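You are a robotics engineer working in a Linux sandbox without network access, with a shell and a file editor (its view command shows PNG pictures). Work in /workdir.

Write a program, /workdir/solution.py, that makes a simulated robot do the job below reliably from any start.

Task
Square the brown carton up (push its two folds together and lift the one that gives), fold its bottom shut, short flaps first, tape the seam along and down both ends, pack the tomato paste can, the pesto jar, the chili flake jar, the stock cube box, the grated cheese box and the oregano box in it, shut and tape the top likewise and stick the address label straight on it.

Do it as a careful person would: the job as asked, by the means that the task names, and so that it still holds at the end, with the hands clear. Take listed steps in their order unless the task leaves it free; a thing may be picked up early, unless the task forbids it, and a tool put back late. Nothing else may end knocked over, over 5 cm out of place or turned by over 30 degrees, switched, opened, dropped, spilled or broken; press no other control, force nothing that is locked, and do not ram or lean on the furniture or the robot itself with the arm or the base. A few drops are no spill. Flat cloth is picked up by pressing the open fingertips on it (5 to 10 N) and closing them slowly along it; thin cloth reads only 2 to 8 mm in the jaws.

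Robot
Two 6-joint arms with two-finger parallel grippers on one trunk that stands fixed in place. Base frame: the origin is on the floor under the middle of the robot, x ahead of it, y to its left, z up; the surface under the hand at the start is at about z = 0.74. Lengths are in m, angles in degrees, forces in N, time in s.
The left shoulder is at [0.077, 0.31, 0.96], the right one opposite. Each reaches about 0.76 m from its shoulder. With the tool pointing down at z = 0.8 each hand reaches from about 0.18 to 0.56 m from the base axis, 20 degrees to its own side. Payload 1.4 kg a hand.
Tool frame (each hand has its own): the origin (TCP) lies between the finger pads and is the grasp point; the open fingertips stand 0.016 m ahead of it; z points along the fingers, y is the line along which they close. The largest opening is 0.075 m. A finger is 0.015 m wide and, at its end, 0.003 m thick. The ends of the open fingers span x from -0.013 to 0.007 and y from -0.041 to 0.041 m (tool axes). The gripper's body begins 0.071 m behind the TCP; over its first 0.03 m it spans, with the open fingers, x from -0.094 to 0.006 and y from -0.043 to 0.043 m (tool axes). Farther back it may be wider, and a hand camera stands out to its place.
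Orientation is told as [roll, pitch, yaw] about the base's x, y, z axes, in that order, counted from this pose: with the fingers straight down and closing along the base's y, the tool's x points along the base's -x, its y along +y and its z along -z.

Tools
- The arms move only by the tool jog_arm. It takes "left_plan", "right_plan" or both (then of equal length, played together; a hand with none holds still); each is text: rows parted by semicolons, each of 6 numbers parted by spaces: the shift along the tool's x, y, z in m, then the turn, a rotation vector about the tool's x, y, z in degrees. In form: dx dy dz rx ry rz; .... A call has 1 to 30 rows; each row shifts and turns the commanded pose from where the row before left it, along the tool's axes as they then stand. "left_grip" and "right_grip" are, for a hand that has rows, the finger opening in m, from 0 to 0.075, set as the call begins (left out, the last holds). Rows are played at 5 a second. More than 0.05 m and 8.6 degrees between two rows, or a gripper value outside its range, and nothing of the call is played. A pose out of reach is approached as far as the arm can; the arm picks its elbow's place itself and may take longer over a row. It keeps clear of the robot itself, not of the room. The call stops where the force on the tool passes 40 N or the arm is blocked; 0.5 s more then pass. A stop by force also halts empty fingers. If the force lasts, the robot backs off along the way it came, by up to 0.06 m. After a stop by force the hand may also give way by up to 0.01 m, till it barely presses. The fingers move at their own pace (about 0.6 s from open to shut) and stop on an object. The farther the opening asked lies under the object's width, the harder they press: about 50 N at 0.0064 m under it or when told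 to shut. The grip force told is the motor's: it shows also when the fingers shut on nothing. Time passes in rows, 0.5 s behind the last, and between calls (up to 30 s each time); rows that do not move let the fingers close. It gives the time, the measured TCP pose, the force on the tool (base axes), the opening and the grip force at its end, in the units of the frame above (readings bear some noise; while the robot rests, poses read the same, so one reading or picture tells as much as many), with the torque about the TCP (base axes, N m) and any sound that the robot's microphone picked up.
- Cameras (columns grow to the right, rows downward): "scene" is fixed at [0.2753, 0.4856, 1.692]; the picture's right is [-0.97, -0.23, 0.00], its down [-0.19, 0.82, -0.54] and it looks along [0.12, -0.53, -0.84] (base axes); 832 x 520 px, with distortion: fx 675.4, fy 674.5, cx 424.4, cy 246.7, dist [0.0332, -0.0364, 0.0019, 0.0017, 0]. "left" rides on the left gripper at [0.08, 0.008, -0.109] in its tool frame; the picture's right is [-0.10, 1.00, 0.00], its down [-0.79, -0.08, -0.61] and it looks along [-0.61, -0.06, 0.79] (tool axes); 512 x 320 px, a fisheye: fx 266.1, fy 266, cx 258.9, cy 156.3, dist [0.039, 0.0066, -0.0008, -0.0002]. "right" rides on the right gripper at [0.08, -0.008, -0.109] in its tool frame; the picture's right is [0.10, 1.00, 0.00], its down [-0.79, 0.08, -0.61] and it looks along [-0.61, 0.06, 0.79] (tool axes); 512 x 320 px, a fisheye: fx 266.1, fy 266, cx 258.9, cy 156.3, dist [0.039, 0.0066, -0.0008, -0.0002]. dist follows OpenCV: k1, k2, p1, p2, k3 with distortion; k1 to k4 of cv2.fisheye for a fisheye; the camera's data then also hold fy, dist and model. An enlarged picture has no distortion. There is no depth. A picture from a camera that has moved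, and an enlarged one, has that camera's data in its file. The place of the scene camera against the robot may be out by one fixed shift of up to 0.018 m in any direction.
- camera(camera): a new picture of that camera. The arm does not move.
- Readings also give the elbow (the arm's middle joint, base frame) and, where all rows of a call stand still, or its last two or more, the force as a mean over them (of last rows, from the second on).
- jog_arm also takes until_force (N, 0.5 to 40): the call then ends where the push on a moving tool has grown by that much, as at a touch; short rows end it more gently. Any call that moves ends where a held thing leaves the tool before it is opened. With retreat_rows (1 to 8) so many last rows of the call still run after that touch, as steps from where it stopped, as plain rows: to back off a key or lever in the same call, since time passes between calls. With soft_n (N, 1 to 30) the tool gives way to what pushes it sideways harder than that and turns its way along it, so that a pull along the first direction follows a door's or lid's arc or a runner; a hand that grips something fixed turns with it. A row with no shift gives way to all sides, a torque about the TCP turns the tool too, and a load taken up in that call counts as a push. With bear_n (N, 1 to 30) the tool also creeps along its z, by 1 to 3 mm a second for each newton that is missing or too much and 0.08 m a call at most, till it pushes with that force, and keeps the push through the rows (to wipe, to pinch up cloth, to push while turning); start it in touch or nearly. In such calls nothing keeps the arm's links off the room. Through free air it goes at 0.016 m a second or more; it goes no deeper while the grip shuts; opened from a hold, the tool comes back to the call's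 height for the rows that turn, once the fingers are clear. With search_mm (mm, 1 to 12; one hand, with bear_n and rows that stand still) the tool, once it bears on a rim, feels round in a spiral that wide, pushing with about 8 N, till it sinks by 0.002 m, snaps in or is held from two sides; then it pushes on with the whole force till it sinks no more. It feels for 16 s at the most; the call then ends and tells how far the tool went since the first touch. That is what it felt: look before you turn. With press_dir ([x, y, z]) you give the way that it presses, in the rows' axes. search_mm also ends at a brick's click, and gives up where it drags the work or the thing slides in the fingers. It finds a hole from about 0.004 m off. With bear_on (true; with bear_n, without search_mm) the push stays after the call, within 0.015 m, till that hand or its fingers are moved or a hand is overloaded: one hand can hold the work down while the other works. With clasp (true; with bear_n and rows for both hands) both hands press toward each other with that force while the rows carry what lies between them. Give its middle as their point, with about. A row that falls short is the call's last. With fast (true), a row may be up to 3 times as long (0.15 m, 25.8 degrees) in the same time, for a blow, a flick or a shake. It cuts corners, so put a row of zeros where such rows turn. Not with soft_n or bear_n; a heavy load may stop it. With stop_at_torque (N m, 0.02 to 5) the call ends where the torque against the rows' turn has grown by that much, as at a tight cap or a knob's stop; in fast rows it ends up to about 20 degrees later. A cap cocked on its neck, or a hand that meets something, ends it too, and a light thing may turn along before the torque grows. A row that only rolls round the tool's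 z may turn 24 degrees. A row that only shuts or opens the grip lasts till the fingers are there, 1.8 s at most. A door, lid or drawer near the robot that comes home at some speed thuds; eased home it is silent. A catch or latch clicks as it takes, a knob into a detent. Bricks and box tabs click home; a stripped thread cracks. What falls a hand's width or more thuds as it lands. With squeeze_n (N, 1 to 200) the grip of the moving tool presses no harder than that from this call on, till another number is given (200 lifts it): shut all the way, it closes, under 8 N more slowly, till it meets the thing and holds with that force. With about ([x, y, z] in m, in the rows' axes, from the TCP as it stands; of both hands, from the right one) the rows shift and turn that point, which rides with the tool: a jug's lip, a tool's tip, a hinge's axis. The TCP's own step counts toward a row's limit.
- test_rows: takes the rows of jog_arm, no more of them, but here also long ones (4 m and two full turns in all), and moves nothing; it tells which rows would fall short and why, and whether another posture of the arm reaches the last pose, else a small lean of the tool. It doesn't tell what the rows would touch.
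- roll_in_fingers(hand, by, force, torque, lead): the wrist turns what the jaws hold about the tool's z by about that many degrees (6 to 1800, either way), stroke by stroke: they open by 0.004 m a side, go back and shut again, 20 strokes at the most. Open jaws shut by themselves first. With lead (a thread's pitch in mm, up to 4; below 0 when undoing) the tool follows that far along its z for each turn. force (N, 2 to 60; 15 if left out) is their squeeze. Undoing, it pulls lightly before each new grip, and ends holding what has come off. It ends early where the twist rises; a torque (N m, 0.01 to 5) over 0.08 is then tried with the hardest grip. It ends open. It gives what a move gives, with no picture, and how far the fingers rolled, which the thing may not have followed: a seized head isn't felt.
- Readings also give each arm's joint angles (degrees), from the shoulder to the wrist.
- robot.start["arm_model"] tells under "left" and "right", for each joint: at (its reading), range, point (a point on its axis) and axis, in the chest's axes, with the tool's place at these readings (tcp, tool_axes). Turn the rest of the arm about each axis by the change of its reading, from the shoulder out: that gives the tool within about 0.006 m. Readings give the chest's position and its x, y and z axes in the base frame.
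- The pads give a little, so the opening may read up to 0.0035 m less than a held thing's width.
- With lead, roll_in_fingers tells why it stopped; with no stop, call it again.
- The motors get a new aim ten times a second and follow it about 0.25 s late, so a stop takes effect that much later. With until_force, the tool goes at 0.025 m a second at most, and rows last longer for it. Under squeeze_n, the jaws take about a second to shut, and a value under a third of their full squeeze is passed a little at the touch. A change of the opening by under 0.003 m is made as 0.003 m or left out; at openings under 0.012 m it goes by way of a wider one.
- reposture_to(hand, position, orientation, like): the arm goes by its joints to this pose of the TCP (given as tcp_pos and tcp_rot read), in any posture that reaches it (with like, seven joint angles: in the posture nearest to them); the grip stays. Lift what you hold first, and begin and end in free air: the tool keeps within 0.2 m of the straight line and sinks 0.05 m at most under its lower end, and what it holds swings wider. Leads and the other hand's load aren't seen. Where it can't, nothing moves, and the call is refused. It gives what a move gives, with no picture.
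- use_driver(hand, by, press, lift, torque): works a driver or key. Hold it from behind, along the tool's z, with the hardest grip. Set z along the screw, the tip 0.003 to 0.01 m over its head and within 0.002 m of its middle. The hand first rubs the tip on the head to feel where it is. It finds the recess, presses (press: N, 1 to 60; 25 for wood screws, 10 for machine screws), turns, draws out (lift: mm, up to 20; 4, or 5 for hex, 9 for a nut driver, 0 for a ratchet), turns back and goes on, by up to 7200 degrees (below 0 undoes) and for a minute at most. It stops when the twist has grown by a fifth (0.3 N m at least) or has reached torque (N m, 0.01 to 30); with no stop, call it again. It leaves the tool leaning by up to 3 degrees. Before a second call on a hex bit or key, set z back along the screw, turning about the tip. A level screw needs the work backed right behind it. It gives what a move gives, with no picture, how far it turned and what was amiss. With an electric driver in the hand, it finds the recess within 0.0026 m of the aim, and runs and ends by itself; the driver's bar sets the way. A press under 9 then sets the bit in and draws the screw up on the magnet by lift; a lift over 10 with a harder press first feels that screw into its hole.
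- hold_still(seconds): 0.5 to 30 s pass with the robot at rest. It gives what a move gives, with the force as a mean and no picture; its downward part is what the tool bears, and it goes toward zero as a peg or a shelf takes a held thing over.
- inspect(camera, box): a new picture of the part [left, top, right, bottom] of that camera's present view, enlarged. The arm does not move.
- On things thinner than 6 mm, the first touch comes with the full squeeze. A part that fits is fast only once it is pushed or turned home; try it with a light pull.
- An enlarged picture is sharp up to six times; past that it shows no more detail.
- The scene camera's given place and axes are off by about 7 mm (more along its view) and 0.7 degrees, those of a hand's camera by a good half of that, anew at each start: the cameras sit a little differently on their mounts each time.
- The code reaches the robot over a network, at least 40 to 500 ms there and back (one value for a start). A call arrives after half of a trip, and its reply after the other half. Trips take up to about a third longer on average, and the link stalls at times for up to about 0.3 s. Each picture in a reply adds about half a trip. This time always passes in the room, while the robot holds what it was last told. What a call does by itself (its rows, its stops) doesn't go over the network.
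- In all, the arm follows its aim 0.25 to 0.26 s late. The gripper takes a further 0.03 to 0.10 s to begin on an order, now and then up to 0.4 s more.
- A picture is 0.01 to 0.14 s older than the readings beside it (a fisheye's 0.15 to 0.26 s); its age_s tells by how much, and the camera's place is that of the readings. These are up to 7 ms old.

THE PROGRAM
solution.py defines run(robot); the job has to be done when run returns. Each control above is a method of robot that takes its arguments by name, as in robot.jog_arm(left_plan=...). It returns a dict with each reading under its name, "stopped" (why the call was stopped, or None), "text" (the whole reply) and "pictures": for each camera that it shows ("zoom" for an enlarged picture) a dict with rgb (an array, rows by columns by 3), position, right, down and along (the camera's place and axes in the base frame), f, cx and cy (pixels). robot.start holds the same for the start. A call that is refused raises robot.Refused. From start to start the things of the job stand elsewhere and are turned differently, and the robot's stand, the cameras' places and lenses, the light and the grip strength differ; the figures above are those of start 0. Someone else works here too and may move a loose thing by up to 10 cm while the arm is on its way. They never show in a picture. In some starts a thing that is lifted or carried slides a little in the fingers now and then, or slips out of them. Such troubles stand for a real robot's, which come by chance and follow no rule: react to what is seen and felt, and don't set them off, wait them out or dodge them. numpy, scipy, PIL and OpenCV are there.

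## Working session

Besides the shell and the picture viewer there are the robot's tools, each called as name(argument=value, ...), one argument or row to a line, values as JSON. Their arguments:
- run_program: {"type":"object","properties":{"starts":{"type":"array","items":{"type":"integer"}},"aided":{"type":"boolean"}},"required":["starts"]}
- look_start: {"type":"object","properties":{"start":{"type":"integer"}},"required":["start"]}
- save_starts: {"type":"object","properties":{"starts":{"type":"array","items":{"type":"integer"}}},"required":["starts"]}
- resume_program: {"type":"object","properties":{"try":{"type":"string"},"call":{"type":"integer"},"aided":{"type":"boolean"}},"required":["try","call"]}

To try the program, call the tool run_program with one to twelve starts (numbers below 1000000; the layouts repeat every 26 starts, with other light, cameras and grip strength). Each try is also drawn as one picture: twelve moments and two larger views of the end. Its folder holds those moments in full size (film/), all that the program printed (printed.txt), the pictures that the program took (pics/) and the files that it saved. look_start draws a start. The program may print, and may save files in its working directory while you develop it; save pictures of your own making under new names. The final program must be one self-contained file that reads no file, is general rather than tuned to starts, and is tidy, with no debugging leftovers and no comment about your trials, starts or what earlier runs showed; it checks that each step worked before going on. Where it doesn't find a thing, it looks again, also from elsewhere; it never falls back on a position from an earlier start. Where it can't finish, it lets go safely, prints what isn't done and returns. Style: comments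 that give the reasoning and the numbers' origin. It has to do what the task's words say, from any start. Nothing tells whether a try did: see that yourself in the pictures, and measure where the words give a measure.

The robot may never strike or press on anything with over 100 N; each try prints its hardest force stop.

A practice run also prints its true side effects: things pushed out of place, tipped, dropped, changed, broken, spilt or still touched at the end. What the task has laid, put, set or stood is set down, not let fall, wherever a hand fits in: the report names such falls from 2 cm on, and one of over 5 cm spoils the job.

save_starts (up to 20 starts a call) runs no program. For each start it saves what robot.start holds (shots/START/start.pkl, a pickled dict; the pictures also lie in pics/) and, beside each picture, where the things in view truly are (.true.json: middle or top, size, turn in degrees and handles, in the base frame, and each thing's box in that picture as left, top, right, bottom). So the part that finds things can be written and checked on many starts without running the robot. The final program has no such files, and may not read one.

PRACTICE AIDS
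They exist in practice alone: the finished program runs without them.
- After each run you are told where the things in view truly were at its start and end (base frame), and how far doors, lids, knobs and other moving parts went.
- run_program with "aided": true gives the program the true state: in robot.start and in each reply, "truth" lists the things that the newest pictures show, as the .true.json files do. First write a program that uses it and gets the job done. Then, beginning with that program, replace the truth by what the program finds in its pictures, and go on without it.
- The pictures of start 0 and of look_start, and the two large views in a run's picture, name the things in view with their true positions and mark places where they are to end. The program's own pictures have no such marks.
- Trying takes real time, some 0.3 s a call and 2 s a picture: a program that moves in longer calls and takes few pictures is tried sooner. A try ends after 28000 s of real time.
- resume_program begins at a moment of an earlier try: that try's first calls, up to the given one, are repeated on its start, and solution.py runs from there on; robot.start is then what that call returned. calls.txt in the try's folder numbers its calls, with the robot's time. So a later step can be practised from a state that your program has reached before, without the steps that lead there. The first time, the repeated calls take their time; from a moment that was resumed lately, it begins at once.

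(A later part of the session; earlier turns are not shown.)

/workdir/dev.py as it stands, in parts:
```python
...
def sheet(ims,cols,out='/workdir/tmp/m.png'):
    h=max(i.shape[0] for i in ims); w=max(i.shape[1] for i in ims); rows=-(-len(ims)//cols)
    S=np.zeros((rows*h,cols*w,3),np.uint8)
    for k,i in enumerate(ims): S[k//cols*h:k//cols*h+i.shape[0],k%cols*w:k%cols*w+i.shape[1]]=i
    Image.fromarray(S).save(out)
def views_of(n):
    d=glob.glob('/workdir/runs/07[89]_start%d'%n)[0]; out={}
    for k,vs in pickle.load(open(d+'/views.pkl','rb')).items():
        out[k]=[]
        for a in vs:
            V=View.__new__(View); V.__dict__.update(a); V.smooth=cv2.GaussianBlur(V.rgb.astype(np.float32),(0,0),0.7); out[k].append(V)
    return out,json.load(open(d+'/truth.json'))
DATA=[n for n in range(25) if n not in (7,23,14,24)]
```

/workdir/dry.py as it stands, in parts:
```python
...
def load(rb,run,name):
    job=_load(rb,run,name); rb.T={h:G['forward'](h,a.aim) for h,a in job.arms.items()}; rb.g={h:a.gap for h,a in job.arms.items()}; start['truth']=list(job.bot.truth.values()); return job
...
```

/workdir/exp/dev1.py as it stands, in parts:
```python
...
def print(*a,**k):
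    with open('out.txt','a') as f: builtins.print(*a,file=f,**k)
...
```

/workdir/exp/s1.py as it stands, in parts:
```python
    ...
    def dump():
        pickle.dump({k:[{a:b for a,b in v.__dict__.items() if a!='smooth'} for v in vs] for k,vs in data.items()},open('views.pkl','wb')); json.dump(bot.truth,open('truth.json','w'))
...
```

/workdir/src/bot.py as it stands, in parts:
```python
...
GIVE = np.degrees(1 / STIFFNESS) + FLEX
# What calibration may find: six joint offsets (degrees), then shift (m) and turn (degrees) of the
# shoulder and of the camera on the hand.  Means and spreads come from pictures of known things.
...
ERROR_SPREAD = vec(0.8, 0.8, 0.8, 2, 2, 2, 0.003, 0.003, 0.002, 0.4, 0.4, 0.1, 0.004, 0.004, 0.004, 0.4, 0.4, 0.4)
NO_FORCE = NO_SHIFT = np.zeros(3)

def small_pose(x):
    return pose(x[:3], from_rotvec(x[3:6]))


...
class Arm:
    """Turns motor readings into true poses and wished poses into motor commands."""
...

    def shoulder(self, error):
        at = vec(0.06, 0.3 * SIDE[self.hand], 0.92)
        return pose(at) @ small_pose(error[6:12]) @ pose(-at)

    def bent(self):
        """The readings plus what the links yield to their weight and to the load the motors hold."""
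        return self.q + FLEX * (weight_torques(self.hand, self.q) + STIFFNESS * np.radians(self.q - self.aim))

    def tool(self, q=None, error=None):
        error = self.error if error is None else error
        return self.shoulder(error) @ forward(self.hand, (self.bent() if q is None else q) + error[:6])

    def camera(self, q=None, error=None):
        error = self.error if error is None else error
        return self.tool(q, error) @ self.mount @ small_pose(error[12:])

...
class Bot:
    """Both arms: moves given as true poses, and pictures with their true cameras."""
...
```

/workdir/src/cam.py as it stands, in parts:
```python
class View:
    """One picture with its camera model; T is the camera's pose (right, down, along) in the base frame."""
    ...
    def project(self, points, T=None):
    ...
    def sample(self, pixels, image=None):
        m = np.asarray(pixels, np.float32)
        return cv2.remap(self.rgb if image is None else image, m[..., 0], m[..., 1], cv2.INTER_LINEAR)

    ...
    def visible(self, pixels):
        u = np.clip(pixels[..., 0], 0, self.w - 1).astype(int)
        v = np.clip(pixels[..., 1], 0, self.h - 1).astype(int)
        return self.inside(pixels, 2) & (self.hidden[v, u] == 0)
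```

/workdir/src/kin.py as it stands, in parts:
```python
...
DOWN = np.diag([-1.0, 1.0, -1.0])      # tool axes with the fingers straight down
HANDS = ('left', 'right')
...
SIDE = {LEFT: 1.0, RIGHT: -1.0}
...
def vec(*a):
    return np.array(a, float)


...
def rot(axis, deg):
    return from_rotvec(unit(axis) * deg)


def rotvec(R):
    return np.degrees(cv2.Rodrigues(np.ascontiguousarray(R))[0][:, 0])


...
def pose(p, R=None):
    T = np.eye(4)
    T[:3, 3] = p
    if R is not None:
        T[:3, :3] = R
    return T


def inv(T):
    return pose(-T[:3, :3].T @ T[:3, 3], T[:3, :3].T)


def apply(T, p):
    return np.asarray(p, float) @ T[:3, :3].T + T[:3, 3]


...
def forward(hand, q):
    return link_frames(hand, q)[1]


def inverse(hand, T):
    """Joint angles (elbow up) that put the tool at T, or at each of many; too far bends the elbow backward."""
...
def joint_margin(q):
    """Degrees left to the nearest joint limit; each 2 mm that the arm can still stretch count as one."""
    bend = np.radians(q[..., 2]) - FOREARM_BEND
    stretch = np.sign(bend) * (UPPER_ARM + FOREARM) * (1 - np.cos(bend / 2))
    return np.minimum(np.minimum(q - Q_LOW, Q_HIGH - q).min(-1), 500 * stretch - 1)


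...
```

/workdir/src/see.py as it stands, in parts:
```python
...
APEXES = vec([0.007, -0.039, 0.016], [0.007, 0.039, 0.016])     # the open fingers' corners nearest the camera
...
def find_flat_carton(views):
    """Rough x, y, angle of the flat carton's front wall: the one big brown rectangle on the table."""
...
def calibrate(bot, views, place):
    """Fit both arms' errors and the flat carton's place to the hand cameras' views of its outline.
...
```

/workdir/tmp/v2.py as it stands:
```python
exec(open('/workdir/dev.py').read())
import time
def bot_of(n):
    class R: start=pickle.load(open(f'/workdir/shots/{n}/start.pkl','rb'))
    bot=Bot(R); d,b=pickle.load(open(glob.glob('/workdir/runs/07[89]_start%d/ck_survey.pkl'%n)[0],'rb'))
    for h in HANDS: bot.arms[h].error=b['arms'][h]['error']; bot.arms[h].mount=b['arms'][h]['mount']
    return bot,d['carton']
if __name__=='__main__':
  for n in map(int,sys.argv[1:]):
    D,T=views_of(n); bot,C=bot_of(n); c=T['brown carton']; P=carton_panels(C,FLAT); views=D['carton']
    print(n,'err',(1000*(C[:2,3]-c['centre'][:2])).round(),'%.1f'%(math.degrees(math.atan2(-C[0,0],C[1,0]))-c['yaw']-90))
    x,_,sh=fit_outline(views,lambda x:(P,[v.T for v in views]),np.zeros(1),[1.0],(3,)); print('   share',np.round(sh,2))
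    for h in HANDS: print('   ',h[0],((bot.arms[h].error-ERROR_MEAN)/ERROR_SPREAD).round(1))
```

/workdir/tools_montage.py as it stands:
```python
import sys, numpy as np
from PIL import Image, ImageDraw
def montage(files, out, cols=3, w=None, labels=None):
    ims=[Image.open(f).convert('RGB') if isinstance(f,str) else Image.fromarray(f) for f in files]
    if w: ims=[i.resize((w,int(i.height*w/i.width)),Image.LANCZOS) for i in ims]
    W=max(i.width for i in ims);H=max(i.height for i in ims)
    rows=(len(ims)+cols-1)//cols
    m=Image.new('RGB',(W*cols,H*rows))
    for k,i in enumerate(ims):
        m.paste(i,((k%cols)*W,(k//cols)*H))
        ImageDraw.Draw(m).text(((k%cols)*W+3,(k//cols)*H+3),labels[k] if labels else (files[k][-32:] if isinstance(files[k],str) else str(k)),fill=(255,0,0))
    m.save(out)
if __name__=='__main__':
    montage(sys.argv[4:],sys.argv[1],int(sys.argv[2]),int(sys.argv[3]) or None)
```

```bash
cd /workdir && cat >> tmp/v4.py <<'E'
pickle.dump(E,open('tmp/errs.pkl','wb'))
E
timeout 550 python3 tmp/v4.py >/dev/null; python3 - <<'E'
exec(open('/workdir/dev.py').read())
E=pickle.load(open('tmp/errs.pkl','rb')); np.set_printoptions(precision=1)
for h in HANDS:
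    e=np.array(E[h]); A=np.column_stack([e[:,:6],e[:,9:11],np.ones(len(e))]); c,*_=np.linalg.lstsq(A,e[:,6:9]*1000,rcond=None)
    print(h); print(c.T); print('res',(A@c-e[:,6:9]*1000).std(0))
    arm=Arm.__new__(Arm); arm.hand=h; best=[]
    for x in np.arange(.2,.6,.05):
      for y in np.arange(-.1,.45,.05):
        for z in (.76,.82,.9,1.0):
          for p in (0,15,30,45):
            T=pose([x,y*SIDE[h],z],rot(Y,-p)@DOWN); q=inverse(h,T)
            if joint_margin(q)<0: continue
            d=np.array([arm.tool(q,k)[:3,3]-T[:3,3] for k in e])*1000
            best.append((np.sqrt(d.var(0).sum()),x,y,z,p,d.mean(0),d.std(0)))
    for b in sorted(best,key=lambda b:b[0])[:3]: print(['%.2f'%v for v in b[:5]],b[5],b[6])
E
```

```text
left
[[ 6.2  2.5  3.6  3.8 -1.4 -0.2  3.8  2.   2.7]
 [ 6.1 -0.  -1.4  0.1 -3.1  0.6  0.2  0.2  2.2]
 [ 0.2  6.9  3.5 -0.9  0.2  0.2  4.6  5.7  3.3]]
res [1.  0.8 0.6]
['3.15', '0.40', '0.30', '1.00', '0.00'] [0.7 2.8 3.6] [2.5 1.4 1.4]
['3.17', '0.35', '0.30', '1.00', '0.00'] [0.8 2.7 3.5] [2.5 1.4 1.4]
['3.23', '0.40', '0.30', '0.90', '0.00'] [1.5 2.7 3.6] [2.6 1.3 1.4]
right
[[ 3.3  2.   4.3  4.1 -0.8 -0.2 -0.7  0.5  2.1]
 [-5.9  0.1  0.9  0.1  2.9 -0.8 -1.   0.6  0.7]
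 [-0.5  6.4  3.2 -0.6  0.2  0.  -3.7  6.3  4.3]]
res [0.8 1.  0.8]
['2.46', '0.40', '0.30', '0.90', '0.00'] [2.  0.3 4.9] [1.9 1.1 1. ]
['2.48', '0.45', '0.25', '0.82', '0.00'] [ 2.4 -0.1  5.1] [1.6 1.6 1. ]
['2.51', '0.45', '0.25', '0.90', '0.00'] [ 2.  -0.   5.1] [1.5 1.7 1. ]
```

```bash
cd /workdir && python3 - <<'E'
import re
s=open('src/bot.py').read()
old=s[s.index("# What calibration may find"):s.index("NO_FORCE = NO_SHIFT")]
new='''# What calibration may find: six joint offsets (degrees); shift (m) and turn (degrees) of the whole arm,
# counted at the fingertips in a middle posture, where the readings are best; the same of the camera
# on the hand.  Means and spreads come from pictures of things whose places were known.
ERROR_MEAN = vec(0, 0, 0, 0, 0, 0, 0.002, 0.001, 0.004, 0, -0.3, 0, 0, -0.002, 0.0015, -0.3, 0, 0)
ERROR_SPREAD = vec(0.6, 0.7, 0.7, 2.7, 1.8, 2.2, 0.0025, 0.002, 0.002, 0.35, 0.5, 0.1, 0.003, 0.003, 0.004, 0.35, 0.3, 0.3)
'''
s=s.replace(old,new)
old=s[s.index("    def shoulder(self, error):"):s.index("    def bent(self):")]
new='''    def shoulder(self, error):
        middle = pose((0.42, 0.28 * SIDE[self.hand], 0.88), DOWN)
        return pose(middle[:3, 3]) @ small_pose(error[6:12]) @ pose(-forward(self.hand, inverse(self.hand, middle) + error[:6])[:3, 3])

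'''
s=s.replace(old,new)
open('src/bot.py','w').write(s)
E
cat > tmp/v5.py <<'E'
exec(open('/workdir/dev.py').read())
O=pickle.load(open('tmp/obs.pkl','rb'))
E={h:[] for h in HANDS}; rms=[]; S=ERROR_SPREAD*1.3
for n,(obs,tips,mounts,errs,M) in O.items():
    for h in HANDS:
        A=Arm.__new__(Arm); A.hand=h; A.mount=mounts[h]; ob=[]
        for o in obs:
            if o[0]==h: V=View.__new__(View); V.__dict__.update(o[5]); ob.append((V,)+o[1:5])
        def pix(e): return np.concatenate([((V.project(p,A.camera(q,e))-px)*nr).sum(1) for V,q,p,px,nr in ob])
        def f(u): e=ERROR_MEAN+S*u; return np.r_[u,pix(e)/1.5,(ob[0][0].project(APEXES,A.mount@small_pose(e[12:]))-tips[h]).ravel()/0.7]
        e=ERROR_MEAN+S*least_squares(f,np.zeros(18)).x; E[h].append(e); rms.append(pix(e).std())
k=vec(1,1,1,1,1,1,1e3,1e3,1e3,1,1,1,1e3,1e3,1e3,1,1,1)
np.set_printoptions(precision=1)
for h in HANDS: e=np.array(E[h])*k; print(h,'mean',e.mean(0)); print(h,'std ',e.std(0))
print(np.mean(rms)); pickle.dump({n:{h:E[h][i] for h in HANDS} for i,n in enumerate(O)},open('tmp/true_errs.pkl','wb'))
E
timeout 550 python3 tmp/v5.py
```

```text
left mean [-0.   0.1 -0.3  1.2  0.1 -0.1  2.1  2.7  3.9  0.  -0.4  0.   0.5 -1.   1.  -0.3  0.1  0. ]
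left std  [0.3 0.5 0.4 2.6 1.  2.1 1.6 1.4 0.8 0.2 0.3 0.  2.2 2.9 3.7 0.3 0.2 0.2]
right mean [-0.2  0.2 -0.1  0.5 -0.3  0.   2.2  0.2  5.  -0.  -0.4 -0.   0.4 -2.8  2.  -0.3 -0.  -0.1]
right std  [0.5 0.4 0.5 2.8 1.3 2.  1.3 1.  0.8 0.2 0.4 0.  2.4 2.2 3.5 0.3 0.2 0.1]
0.4083620818509485
```

```bash
cd /workdir && python3 - <<'E'
s=open('src/bot.py').read()
old=s[s.index("ERROR_MEAN = "):s.index("NO_FORCE = NO_SHIFT")]
new='''ERROR_MEAN = vec(0, 0.15, -0.2, 0.5, 0, 0, 0.002, 0.0014, 0.0044, 0, -0.4, 0, 0.0005, -0.002, 0.0015, -0.3, 0, 0)
ERROR_SPREAD = vec(0.5, 0.6, 0.6, 2.7, 1.5, 2.2, 0.002, 0.002, 0.0012, 0.3, 0.4, 0.1, 0.003, 0.003, 0.004, 0.35, 0.25, 0.25)
'''
open('src/bot.py','w').write(s.replace(old,new))
E
cat > tmp/v6.py <<'E'
exec(open('/workdir/tmp/v2.py').read().split("if __name__")[0])
TE=pickle.load(open('tmp/true_errs.pkl','rb')); out={}
for n in map(int,sys.argv[2:]):
    D,T=views_of(n); c=T['brown carton']
    class R: start=pickle.load(open(f'/workdir/shots/{n}/start.pkl','rb'))
    bot=Bot(R); b=pickle.load(open(glob.glob('/workdir/runs/07[89]_start%d/ck_survey.pkl'%n)[0],'rb'))[1]
    for h in HANDS: bot.arms[h].mount=b['arms'][h]['mount']
    views=D['carton']
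    for v in views: v.T=bot.arms[v.hand].camera(v.q)
    t0=time.time(); x=calibrate(bot,views,find_flat_carton(views))
    d=[]
    for h in HANDS:
        q=inverse(h,pose([0.42,-0.05+0.12*SIDE[h],0.8],rot(Y,-20)@DOWN)); D_=inv(bot.arms[h].tool(q,TE[n][h]))@bot.arms[h].tool(q); d+=[(1000*D_[:3,3]).round(1),rotvec(D_[:3,:3]).round(1)]
    print(n,'err',(1000*(x[:2]-c['centre'][:2])).round(1),'%.1f'%(x[2]-c['yaw']-90),*d,'%.0fs'%(time.time()-t0),flush=True)
    out[n]={h:(bot.arms[h].error,bot.arms[h].mount) for h in HANDS}
pickle.dump(out,open(sys.argv[1],'wb'))
E
export OMP_NUM_THREADS=1; (python3 tmp/v6.py tmp/cal_a.pkl 0 1 2 3 4 5 6 8 9 10 > tmp/a.txt 2>&1 &  python3 tmp/v6.py tmp/cal_b.pkl 11 12 13 15 16 17 18 19 20 21 22 > tmp/b.txt 2>&1; wait); cat tmp/a.txt tmp/b.txt
```

```text
0 err [-1.  -0.2] 0.3 [ 0.5 -1.1 -0.4] [-0.1  0.1 -0.5] [0.2 0.9 0.6] [ 0.1  0.2 -0.4] 3s
1 err [-0.6 -0.3] -0.5 [-0.1  0.5 -0.3] [0.2 0.1 0.5] [ 0.8  0.2 -0.2] [0.2 0.  0.4] 3s
2 err [-1.2  1.2] 0.9 [ 1.7 -0.6 -1.9] [-0.1 -0.3 -1. ] [0.4 0.7 0.4] [-0.2  0.1 -0.8] 3s
3 err [-1.3  1. ] 0.2 [ 0.9  0.3 -0.3] [-0.1 -0.  -0.3] [ 2.1  0.6 -1.2] [ 0.1 -0.  -0.4] 3s
4 err [-0.4  0.5] -0.0 [-0.   0.   0.4] [-0.1 -0.1  0.3] [0.2 1.6 0.8] [0.3 0.1 0.1] 3s
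5 err [-1.3 -1. ] 0.3 [ 2.5 -1.1 -2.3] [-0.2  0.2 -0.1] [ 0.6 -0.4  0.3] [-0.   0.1 -0.5] 3s
6 err [ 1.5 -0.9] 0.1 [-1.3 -0.9  0.4] [ 0.   0.  -0.2] [-1.2 -0.7  0.5] [0.1 0.1 0. ] 3s
8 err [-1.  -0.2] 0.4 [ 1.7 -1.5 -0.5] [-0.1  0.  -0.4] [ 0.2 -1.2 -0.4] [-0.2  0.2 -0.4] 3s
9 err [0.1 0.6] -0.5 [-1.5 -0.1  0.4] [0.  0.1 0.5] [1.3 0.6 0.4] [-0.   0.1  0.5] 3s
10 err [-1.5  3.3] 0.4 [ 0.1  2.4 -0.1] [-0.3  0.2 -0.4] [0.7 1.7 0. ] [-0.2  0.6 -0.4] 3s
11 err [-2.1 -0.1] 0.4 [ 0.9 -0.7  0.1] [ 0.  -0.3 -0.7] [1.3 0.2 0.7] [-0.2  0.1 -0.2] 3s
12 err [-0.   0.3] 0.0 [-0.7 -0.4  0.2] [-0.1  0.2 -0.2] [0.6 1.  0.6] [ 0.1 -0.2 -0. ] 3s
13 err [-1.6 -1.3] 0.3 [ 1.1 -1.9 -1.1] [-0.1  0.2 -0.3] [ 1.6 -0.7  1.1] [-0.1 -0.  -0.3] 3s
15 err [-0.9  0.2] 0.6 [ 0.5 -1.3  0.6] [-0.1  0.1 -0.4] [-0.3  0.5  0.6] [-0.   0.1 -0.6] 3s
16 err [ 1.2 -0.2] -0.1 [-1.1  0.  -0.3] [ 0.  0. -0.] [-0.9  0.1 -0.1] [0.1 0.  0. ] 3s
17 err [-1.7  0.1] 0.0 [ 1.5  0.2 -0.5] [ 0.  -0.1 -0.1] [ 1.5 -0.1 -0.5] [-0.  -0.1  0.1] 3s
18 err [-0.6  1. ] -0.2 [0.4 0.9 0.2] [0.1 0.2 0.2] [0.8 1.6 0. ] [-0.1 -0.1  0.2] 3s
19 err [-0.7  0.8] 0.3 [ 0.2 -0.5 -0.3] [-0.3  0.2 -0.3] [ 0.1  0.6 -0.1] [-0.  -0.  -0.3] 3s
20 err [ 0.2 -0.1] 0.1 [-1.3 -0.4 -0.1] [-0.  -0.1 -0. ] [-0.3  0.1  1.1] [ 0.  -0.2 -0.1] 3s
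21 err [-0.4  0.3] 0.4 [-0.  -0.4  0.5] [-0.1  0.  -0.7] [-1.   0.4  1.2] [-0.2 -0.1 -0.5] 3s
22 err [-1.5  0.9] -0.2 [ 1.1  0.1 -0.6] [-0.1 -0.   0.2] [ 2.   1.  -1.1] [0.  0.1 0.2] 3s
```

```bash
cd /workdir && python3 - <<'E'
s=open('dev.py').read()
old=s[s.index("def views_of(n):"):s.index("DATA=")]
new='''CAL={**pickle.load(open('/workdir/tmp/cal_a.pkl','rb')),**pickle.load(open('/workdir/tmp/cal_b.pkl','rb'))}
def views_of(n):
    d=glob.glob('/workdir/runs/07[89]_start%d'%n)[0]; out={}; arms={}
    for h in HANDS: A=arms[h]=Arm.__new__(Arm); A.hand=h; A.error,A.mount=CAL[n][h]
    for k,vs in pickle.load(open(d+'/views.pkl','rb')).items():
        out[k]=[]
        for a in vs:
            V=View.__new__(View); V.__dict__.update(a); V.smooth=cv2.GaussianBlur(V.rgb.astype(np.float32),(0,0),0.7); out[k].append(V)
            if V.hand:
                V.old=V.T; V.T=arms[V.hand].camera(V.q)
                if k.endswith('zoom'): W=out[k[:-5]][-1]; V.T=W.T@inv(W.old)@V.old
    return out,json.load(open(d+'/truth.json'))
'''
open('dev.py','w').write(s.replace(old,new))
E
python3 - <<'E'
exec(open('/workdir/dev.py').read())
ims=[]
for n in (3,12):
    D,T=views_of(n)
    ims+=[cv2.resize(v.rgb,(512,320)) for v in (D['gun'][0],D['label'][0],D['goods'][0])]
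    ims+=[cv2.resize(v.rgb,(512,320)) for v in (D['gun_zoom'][0],D['label_zoom'][0],D['goods'][1])]
print(D['gun_zoom'][0].rgb.shape); sheet(ims,3)
E
```

```text
Traceback (most recent call last):
  File "<stdin>", line 5, in <module>
KeyError: 'label'
```

View /workdir/tmp/m.png

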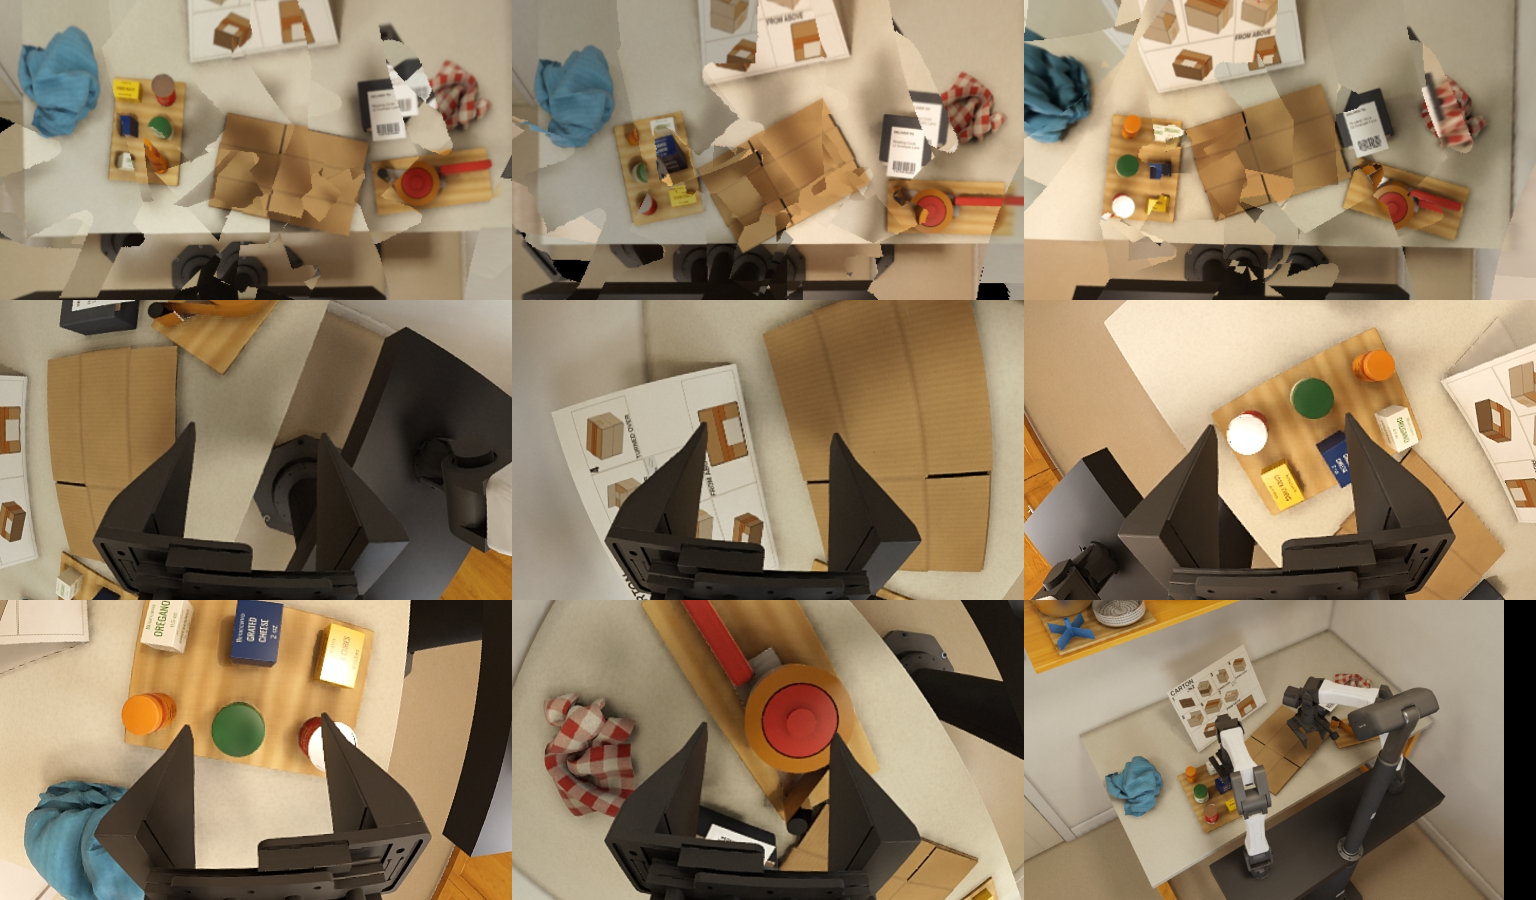

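```bash
cd /workdir && python3 - <<'E'
exec(open('/workdir/dev.py').read())
ims=[]
for n in DATA:
    D,T=views_of(n); print(n,''.join(k[0]+str(len(v)) for k,v in D.items() if 'zoom' not in k),end=' ')
    if n in (0,5,12): ims+=[cv2.resize(v.rgb,(512,320)) for v in (D['gun_zoom'][0],D['label'][0],D['label_zoom'][0])]
print(D['gun_zoom'][0].rgb.shape); sheet(ims,3)
for k in ('address label','label feeder','red tape gun','packing board','goods board'): print(T[k])
print([k for k in T if 'carton' not in k])
E
```

```text
0 s3c12o7g1l1g2 1 s3c12o7g1g2 2 s3c12o7g1g2 3 s3c12o7g1g2 4 s3c12o7g1g2 5 s3c12o7g1l1g2 6 s3c12o7g1l1g2 8 s3c12o7g1l1g2 9 s3c12o7g1l1g2 10 s3c12o7g1l1g2 11 s3c12o7g1g2 12 s3c12o7g1l1g2 13 s3c12o7g1l1g2 15 s3c12o7g1g2 16 s3c12o7g1g2 17 s3c12o7g1g2 18 s3c12o7g1l1g2 19 s3c12o7g1g2 20 s3c12o7g1g2 21 s3c12o7g1l1g2 22 s3c12o7g1g2 (512, 512, 3)
{'name': 'address label', 'centre': [0.624, -0.358, 0.815], 'size': [0.076, 0.114, 0.0], 'yaw': -74.0, 'tilt': 0, 'foot_top_z': [0.814, 0.816]}
{'name': 'label feeder', 'centre': [0.649, -0.351, 0.777], 'size': [0.12, 0.118, 0.075], 'yaw': -74.0, 'tilt': 0, 'foot_top_z': [0.74, 0.815]}
{'name': 'red tape gun', 'centre': [0.467, -0.465, 0.778], 'size': [0.307, 0.125, 0.058], 'yaw': 86.0, 'tilt': 0, 'foot_top_z': [0.749, 0.807], 'handles': [[0.479, -0.559, 0.778]]}
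{'name': 'packing board', 'centre': [0.468, -0.464, 0.744], 'size': [0.33, 0.15, 0.009], 'yaw': -94.0, 'tilt': 0, 'foot_top_z': [0.74, 0.749]}
{'name': 'goods board', 'centre': [0.548, 0.319, 0.744], 'size': [0.2, 0.29, 0.009], 'yaw': -90.0, 'tilt': 0, 'foot_top_z': [0.74, 0.749]}
['tomato paste can', 'pesto jar', 'chili flake jar', 'stock cube box', 'grated cheese box', 'oregano box', 'address label', 'red tape gun', 'packing board', 'goods board', 'red napkin', 'label feeder', 'blue t-shirt']
```

View /workdir/tmp/m.png

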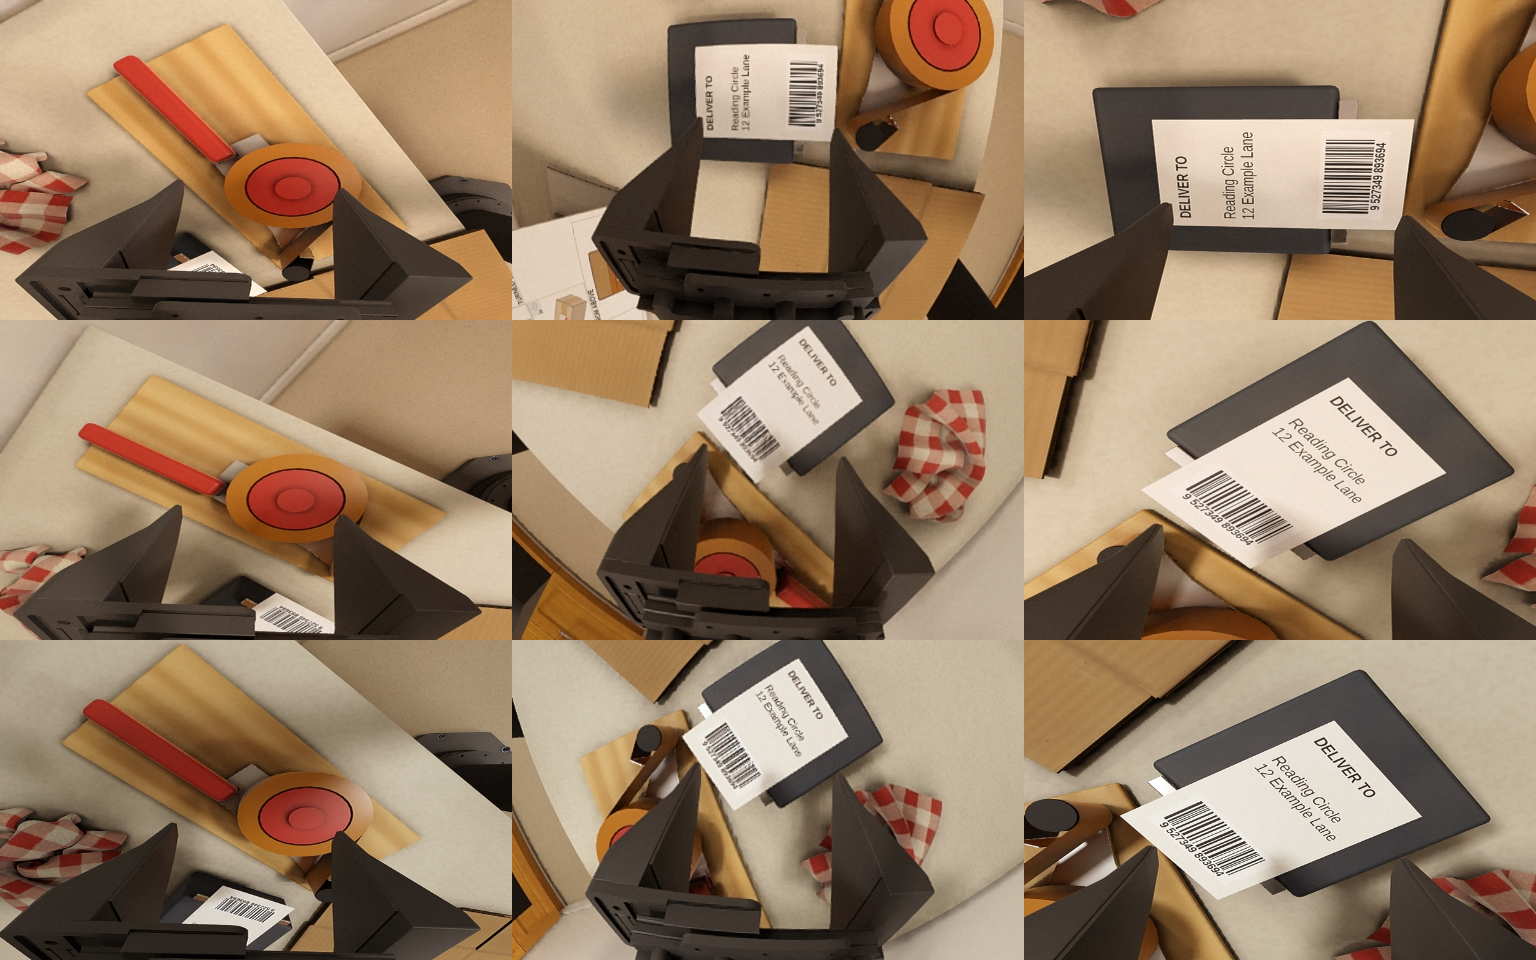

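```bash
cd /workdir && cat > tmp/v7.py <<'E'
exec(open('/workdir/dev.py').read())
GO=['tomato paste can','pesto jar','chili flake jar','stock cube box','grated cheese box','oregano box']
def col(v,pts):
    px=v.project(pts); ok=v.visible(px)
    if ok.mean()<0.8: return None
    return np.median(np.log(v.sample(px[None],v.smooth)[0][ok]+8),0)
def patch(c,yaw,sx,sy,z):
    g=np.array([(a*sx,b*sy,0) for a in np.linspace(-.35,.35,7) for b in np.linspace(-.35,.35,7)]); return g@rot(Z,yaw).T+vec(c[0],c[1],z)
S={}
for n in DATA:
    D,T=views_of(n); c=T['brown carton']; cast={}
    for h in HANDS:
        cs=[col(v,patch(c['centre'],c['yaw'],.2,.2,.75)) for v in D['carton'] if v.hand==h]; cs=np.median([k for k in cs if k is not None],0); cast[h]=cs
        S.setdefault('carton',[]).append((cs[0]-cs[1],cs[2]-cs[1],cs[1]))
    for v in D['over']+D['goods']+D['gun']+D.get('label',[])+D['carton']:
        items={k:(T[k]['centre'],T[k]['yaw'],*T[k]['size'][:2],T[k]['foot_top_z'][1]) for k in GO+['address label']}
        t=T['red tape gun']; F=pose(vec(*t['centre'])+rot(Z,t['yaw']-90)@vec(0.019,-0.049,-0.006),rot(Z,t['yaw']-180)@DOWN)
        items['core']=(apply(F,(0.085,-0.025,0)),0,.05,.05,.806); items['handle']=(apply(F,(-0.03,0,0)),t['yaw'],.1,.015,.795)
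        f=T['label feeder']; items['feeder']=(vec(*f['centre'])+rot(Z,f['yaw'])@vec(0.05,0,0),f['yaw'],.012,.1,.815)
        g=T['goods board']; items['board']=(g['centre'],g['yaw'],.015,.25,.749)
        items['table']=((g['centre'][0]+0.16,g['centre'][1]),0,.05,.1,.74)
        for k,a in items.items():
            if np.linalg.norm(v.T[:2,3]-a[0][:2])>0.22: continue
            r=col(v,patch(*a))
            if r is not None: r=r-cast[v.hand]; S.setdefault(k,[]).append((r[0]-r[1],r[2]-r[1],r[1]))
np.set_printoptions(precision=2)
for k,a in S.items(): a=np.array(a); print('%-18s'%k,len(a),'R-G',np.percentile(a[:,0],(2,15,50,85,98)),'B-G',np.percentile(a[:,1],(2,15,50,85,98)),'G',np.percentile(a[:,2],(2,50,98)))
D,T=views_of(0); print([(k,T[k]['size']) for k in GO])
E
python3 tmp/v7.py
```

```text
numpy/_core/fromnumeric.py:3860: RuntimeWarning: Mean of empty slice.
  return _methods._mean(a, axis=axis, dtype=dtype,
numpy/_core/_methods.py:144: RuntimeWarning: invalid value encountered in scalar divide
  ret = ret.dtype.type(ret / rcount)
Traceback (most recent call last):
  File "/workdir/tmp/v7.py", line 14, in <module>
    S.setdefault('carton',[]).append((cs[0]-cs[1],cs[2]-cs[1],cs[1]))
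                                      ~~^^^
IndexError: invalid index to scalar variable.
```

```bash
cd /workdir && sed -i 's/if ok.mean()<0.8: return None/if ok.mean()<least: return None/; s/def col(v,pts):/def col(v,pts,least=0.8):/; s/,.2,.2,.75)) for v/,.2,.2,.75),0.3) for v/' tmp/v7.py && python3 tmp/v7.py
```

```text
carton             42 R-G [0.23 0.26 0.29 0.31 0.4 ] B-G [-0.55 -0.52 -0.47 -0.44 -0.43] G [4.66 4.9  5.08]
handle             42 R-G [0.82 0.84 0.89 0.94 0.98] B-G [0.11 0.16 0.19 0.21 0.24] G [-1.25 -0.93 -0.73]
address label      27 R-G [-0.23 -0.22 -0.21 -0.2  -0.17] B-G [0.35 0.38 0.39 0.42 0.44] G [0.24 0.43 0.57]
core               46 R-G [0.41 0.66 0.84 1.03 1.11] B-G [0.14 0.17 0.21 0.26 0.29] G [-1.37 -0.88 -0.41]
feeder             31 R-G [-0.25 -0.21 -0.19 -0.16 -0.13] B-G [0.39 0.41 0.42 0.43 0.48] G [-1.13 -0.73 -0.53]
tomato paste can   34 R-G [-0.36 -0.3  -0.2   0.    0.09] B-G [0.02 0.16 0.39 0.47 0.5 ] G [-0.25  0.35  0.79]
stock cube box     63 R-G [-0.28 -0.22 -0.14 -0.06 -0.02] B-G [-1.3  -1.01 -0.59  0.19  0.31] G [0.1  0.48 0.72]
pesto jar          58 R-G [-0.75 -0.7  -0.63 -0.5  -0.44] B-G [-0.23 -0.18 -0.07  0.05  0.1 ] G [-0.76 -0.15  0.13]
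chili flake jar    39 R-G [-0.04  0.1   0.15  0.21  0.27] B-G [-0.95 -0.9  -0.64 -0.32  0.12] G [-0.06  0.17  0.41]
table              32 R-G [-0.24 -0.22 -0.2  -0.19 -0.17] B-G [0.3  0.31 0.32 0.33 0.35] G [0.25 0.43 0.62]
grated cheese box  62 R-G [-0.56 -0.48 -0.39 -0.3  -0.24] B-G [0.5  0.69 0.89 1.01 1.06] G [-1.21 -0.58  0.38]
oregano box        37 R-G [-0.29 -0.27 -0.24 -0.22 -0.21] B-G [0.29 0.32 0.35 0.38 0.39] G [0.28 0.54 0.74]
board              63 R-G [-0.09 -0.07 -0.04  0.02  0.05] B-G [-0.16 -0.11  0.01  0.07  0.2 ] G [-0.27  0.16  0.44]
[('tomato paste can', [0.053, 0.053, 0.062]), ('pesto jar', [0.054, 0.054, 0.066]), ('chili flake jar', [0.042, 0.042, 0.07]), ('stock cube box', [0.066, 0.042, 0.03]), ('grated cheese box', [0.06, 0.045, 0.058]), ('oregano box', [0.056, 0.036, 0.05])]
```

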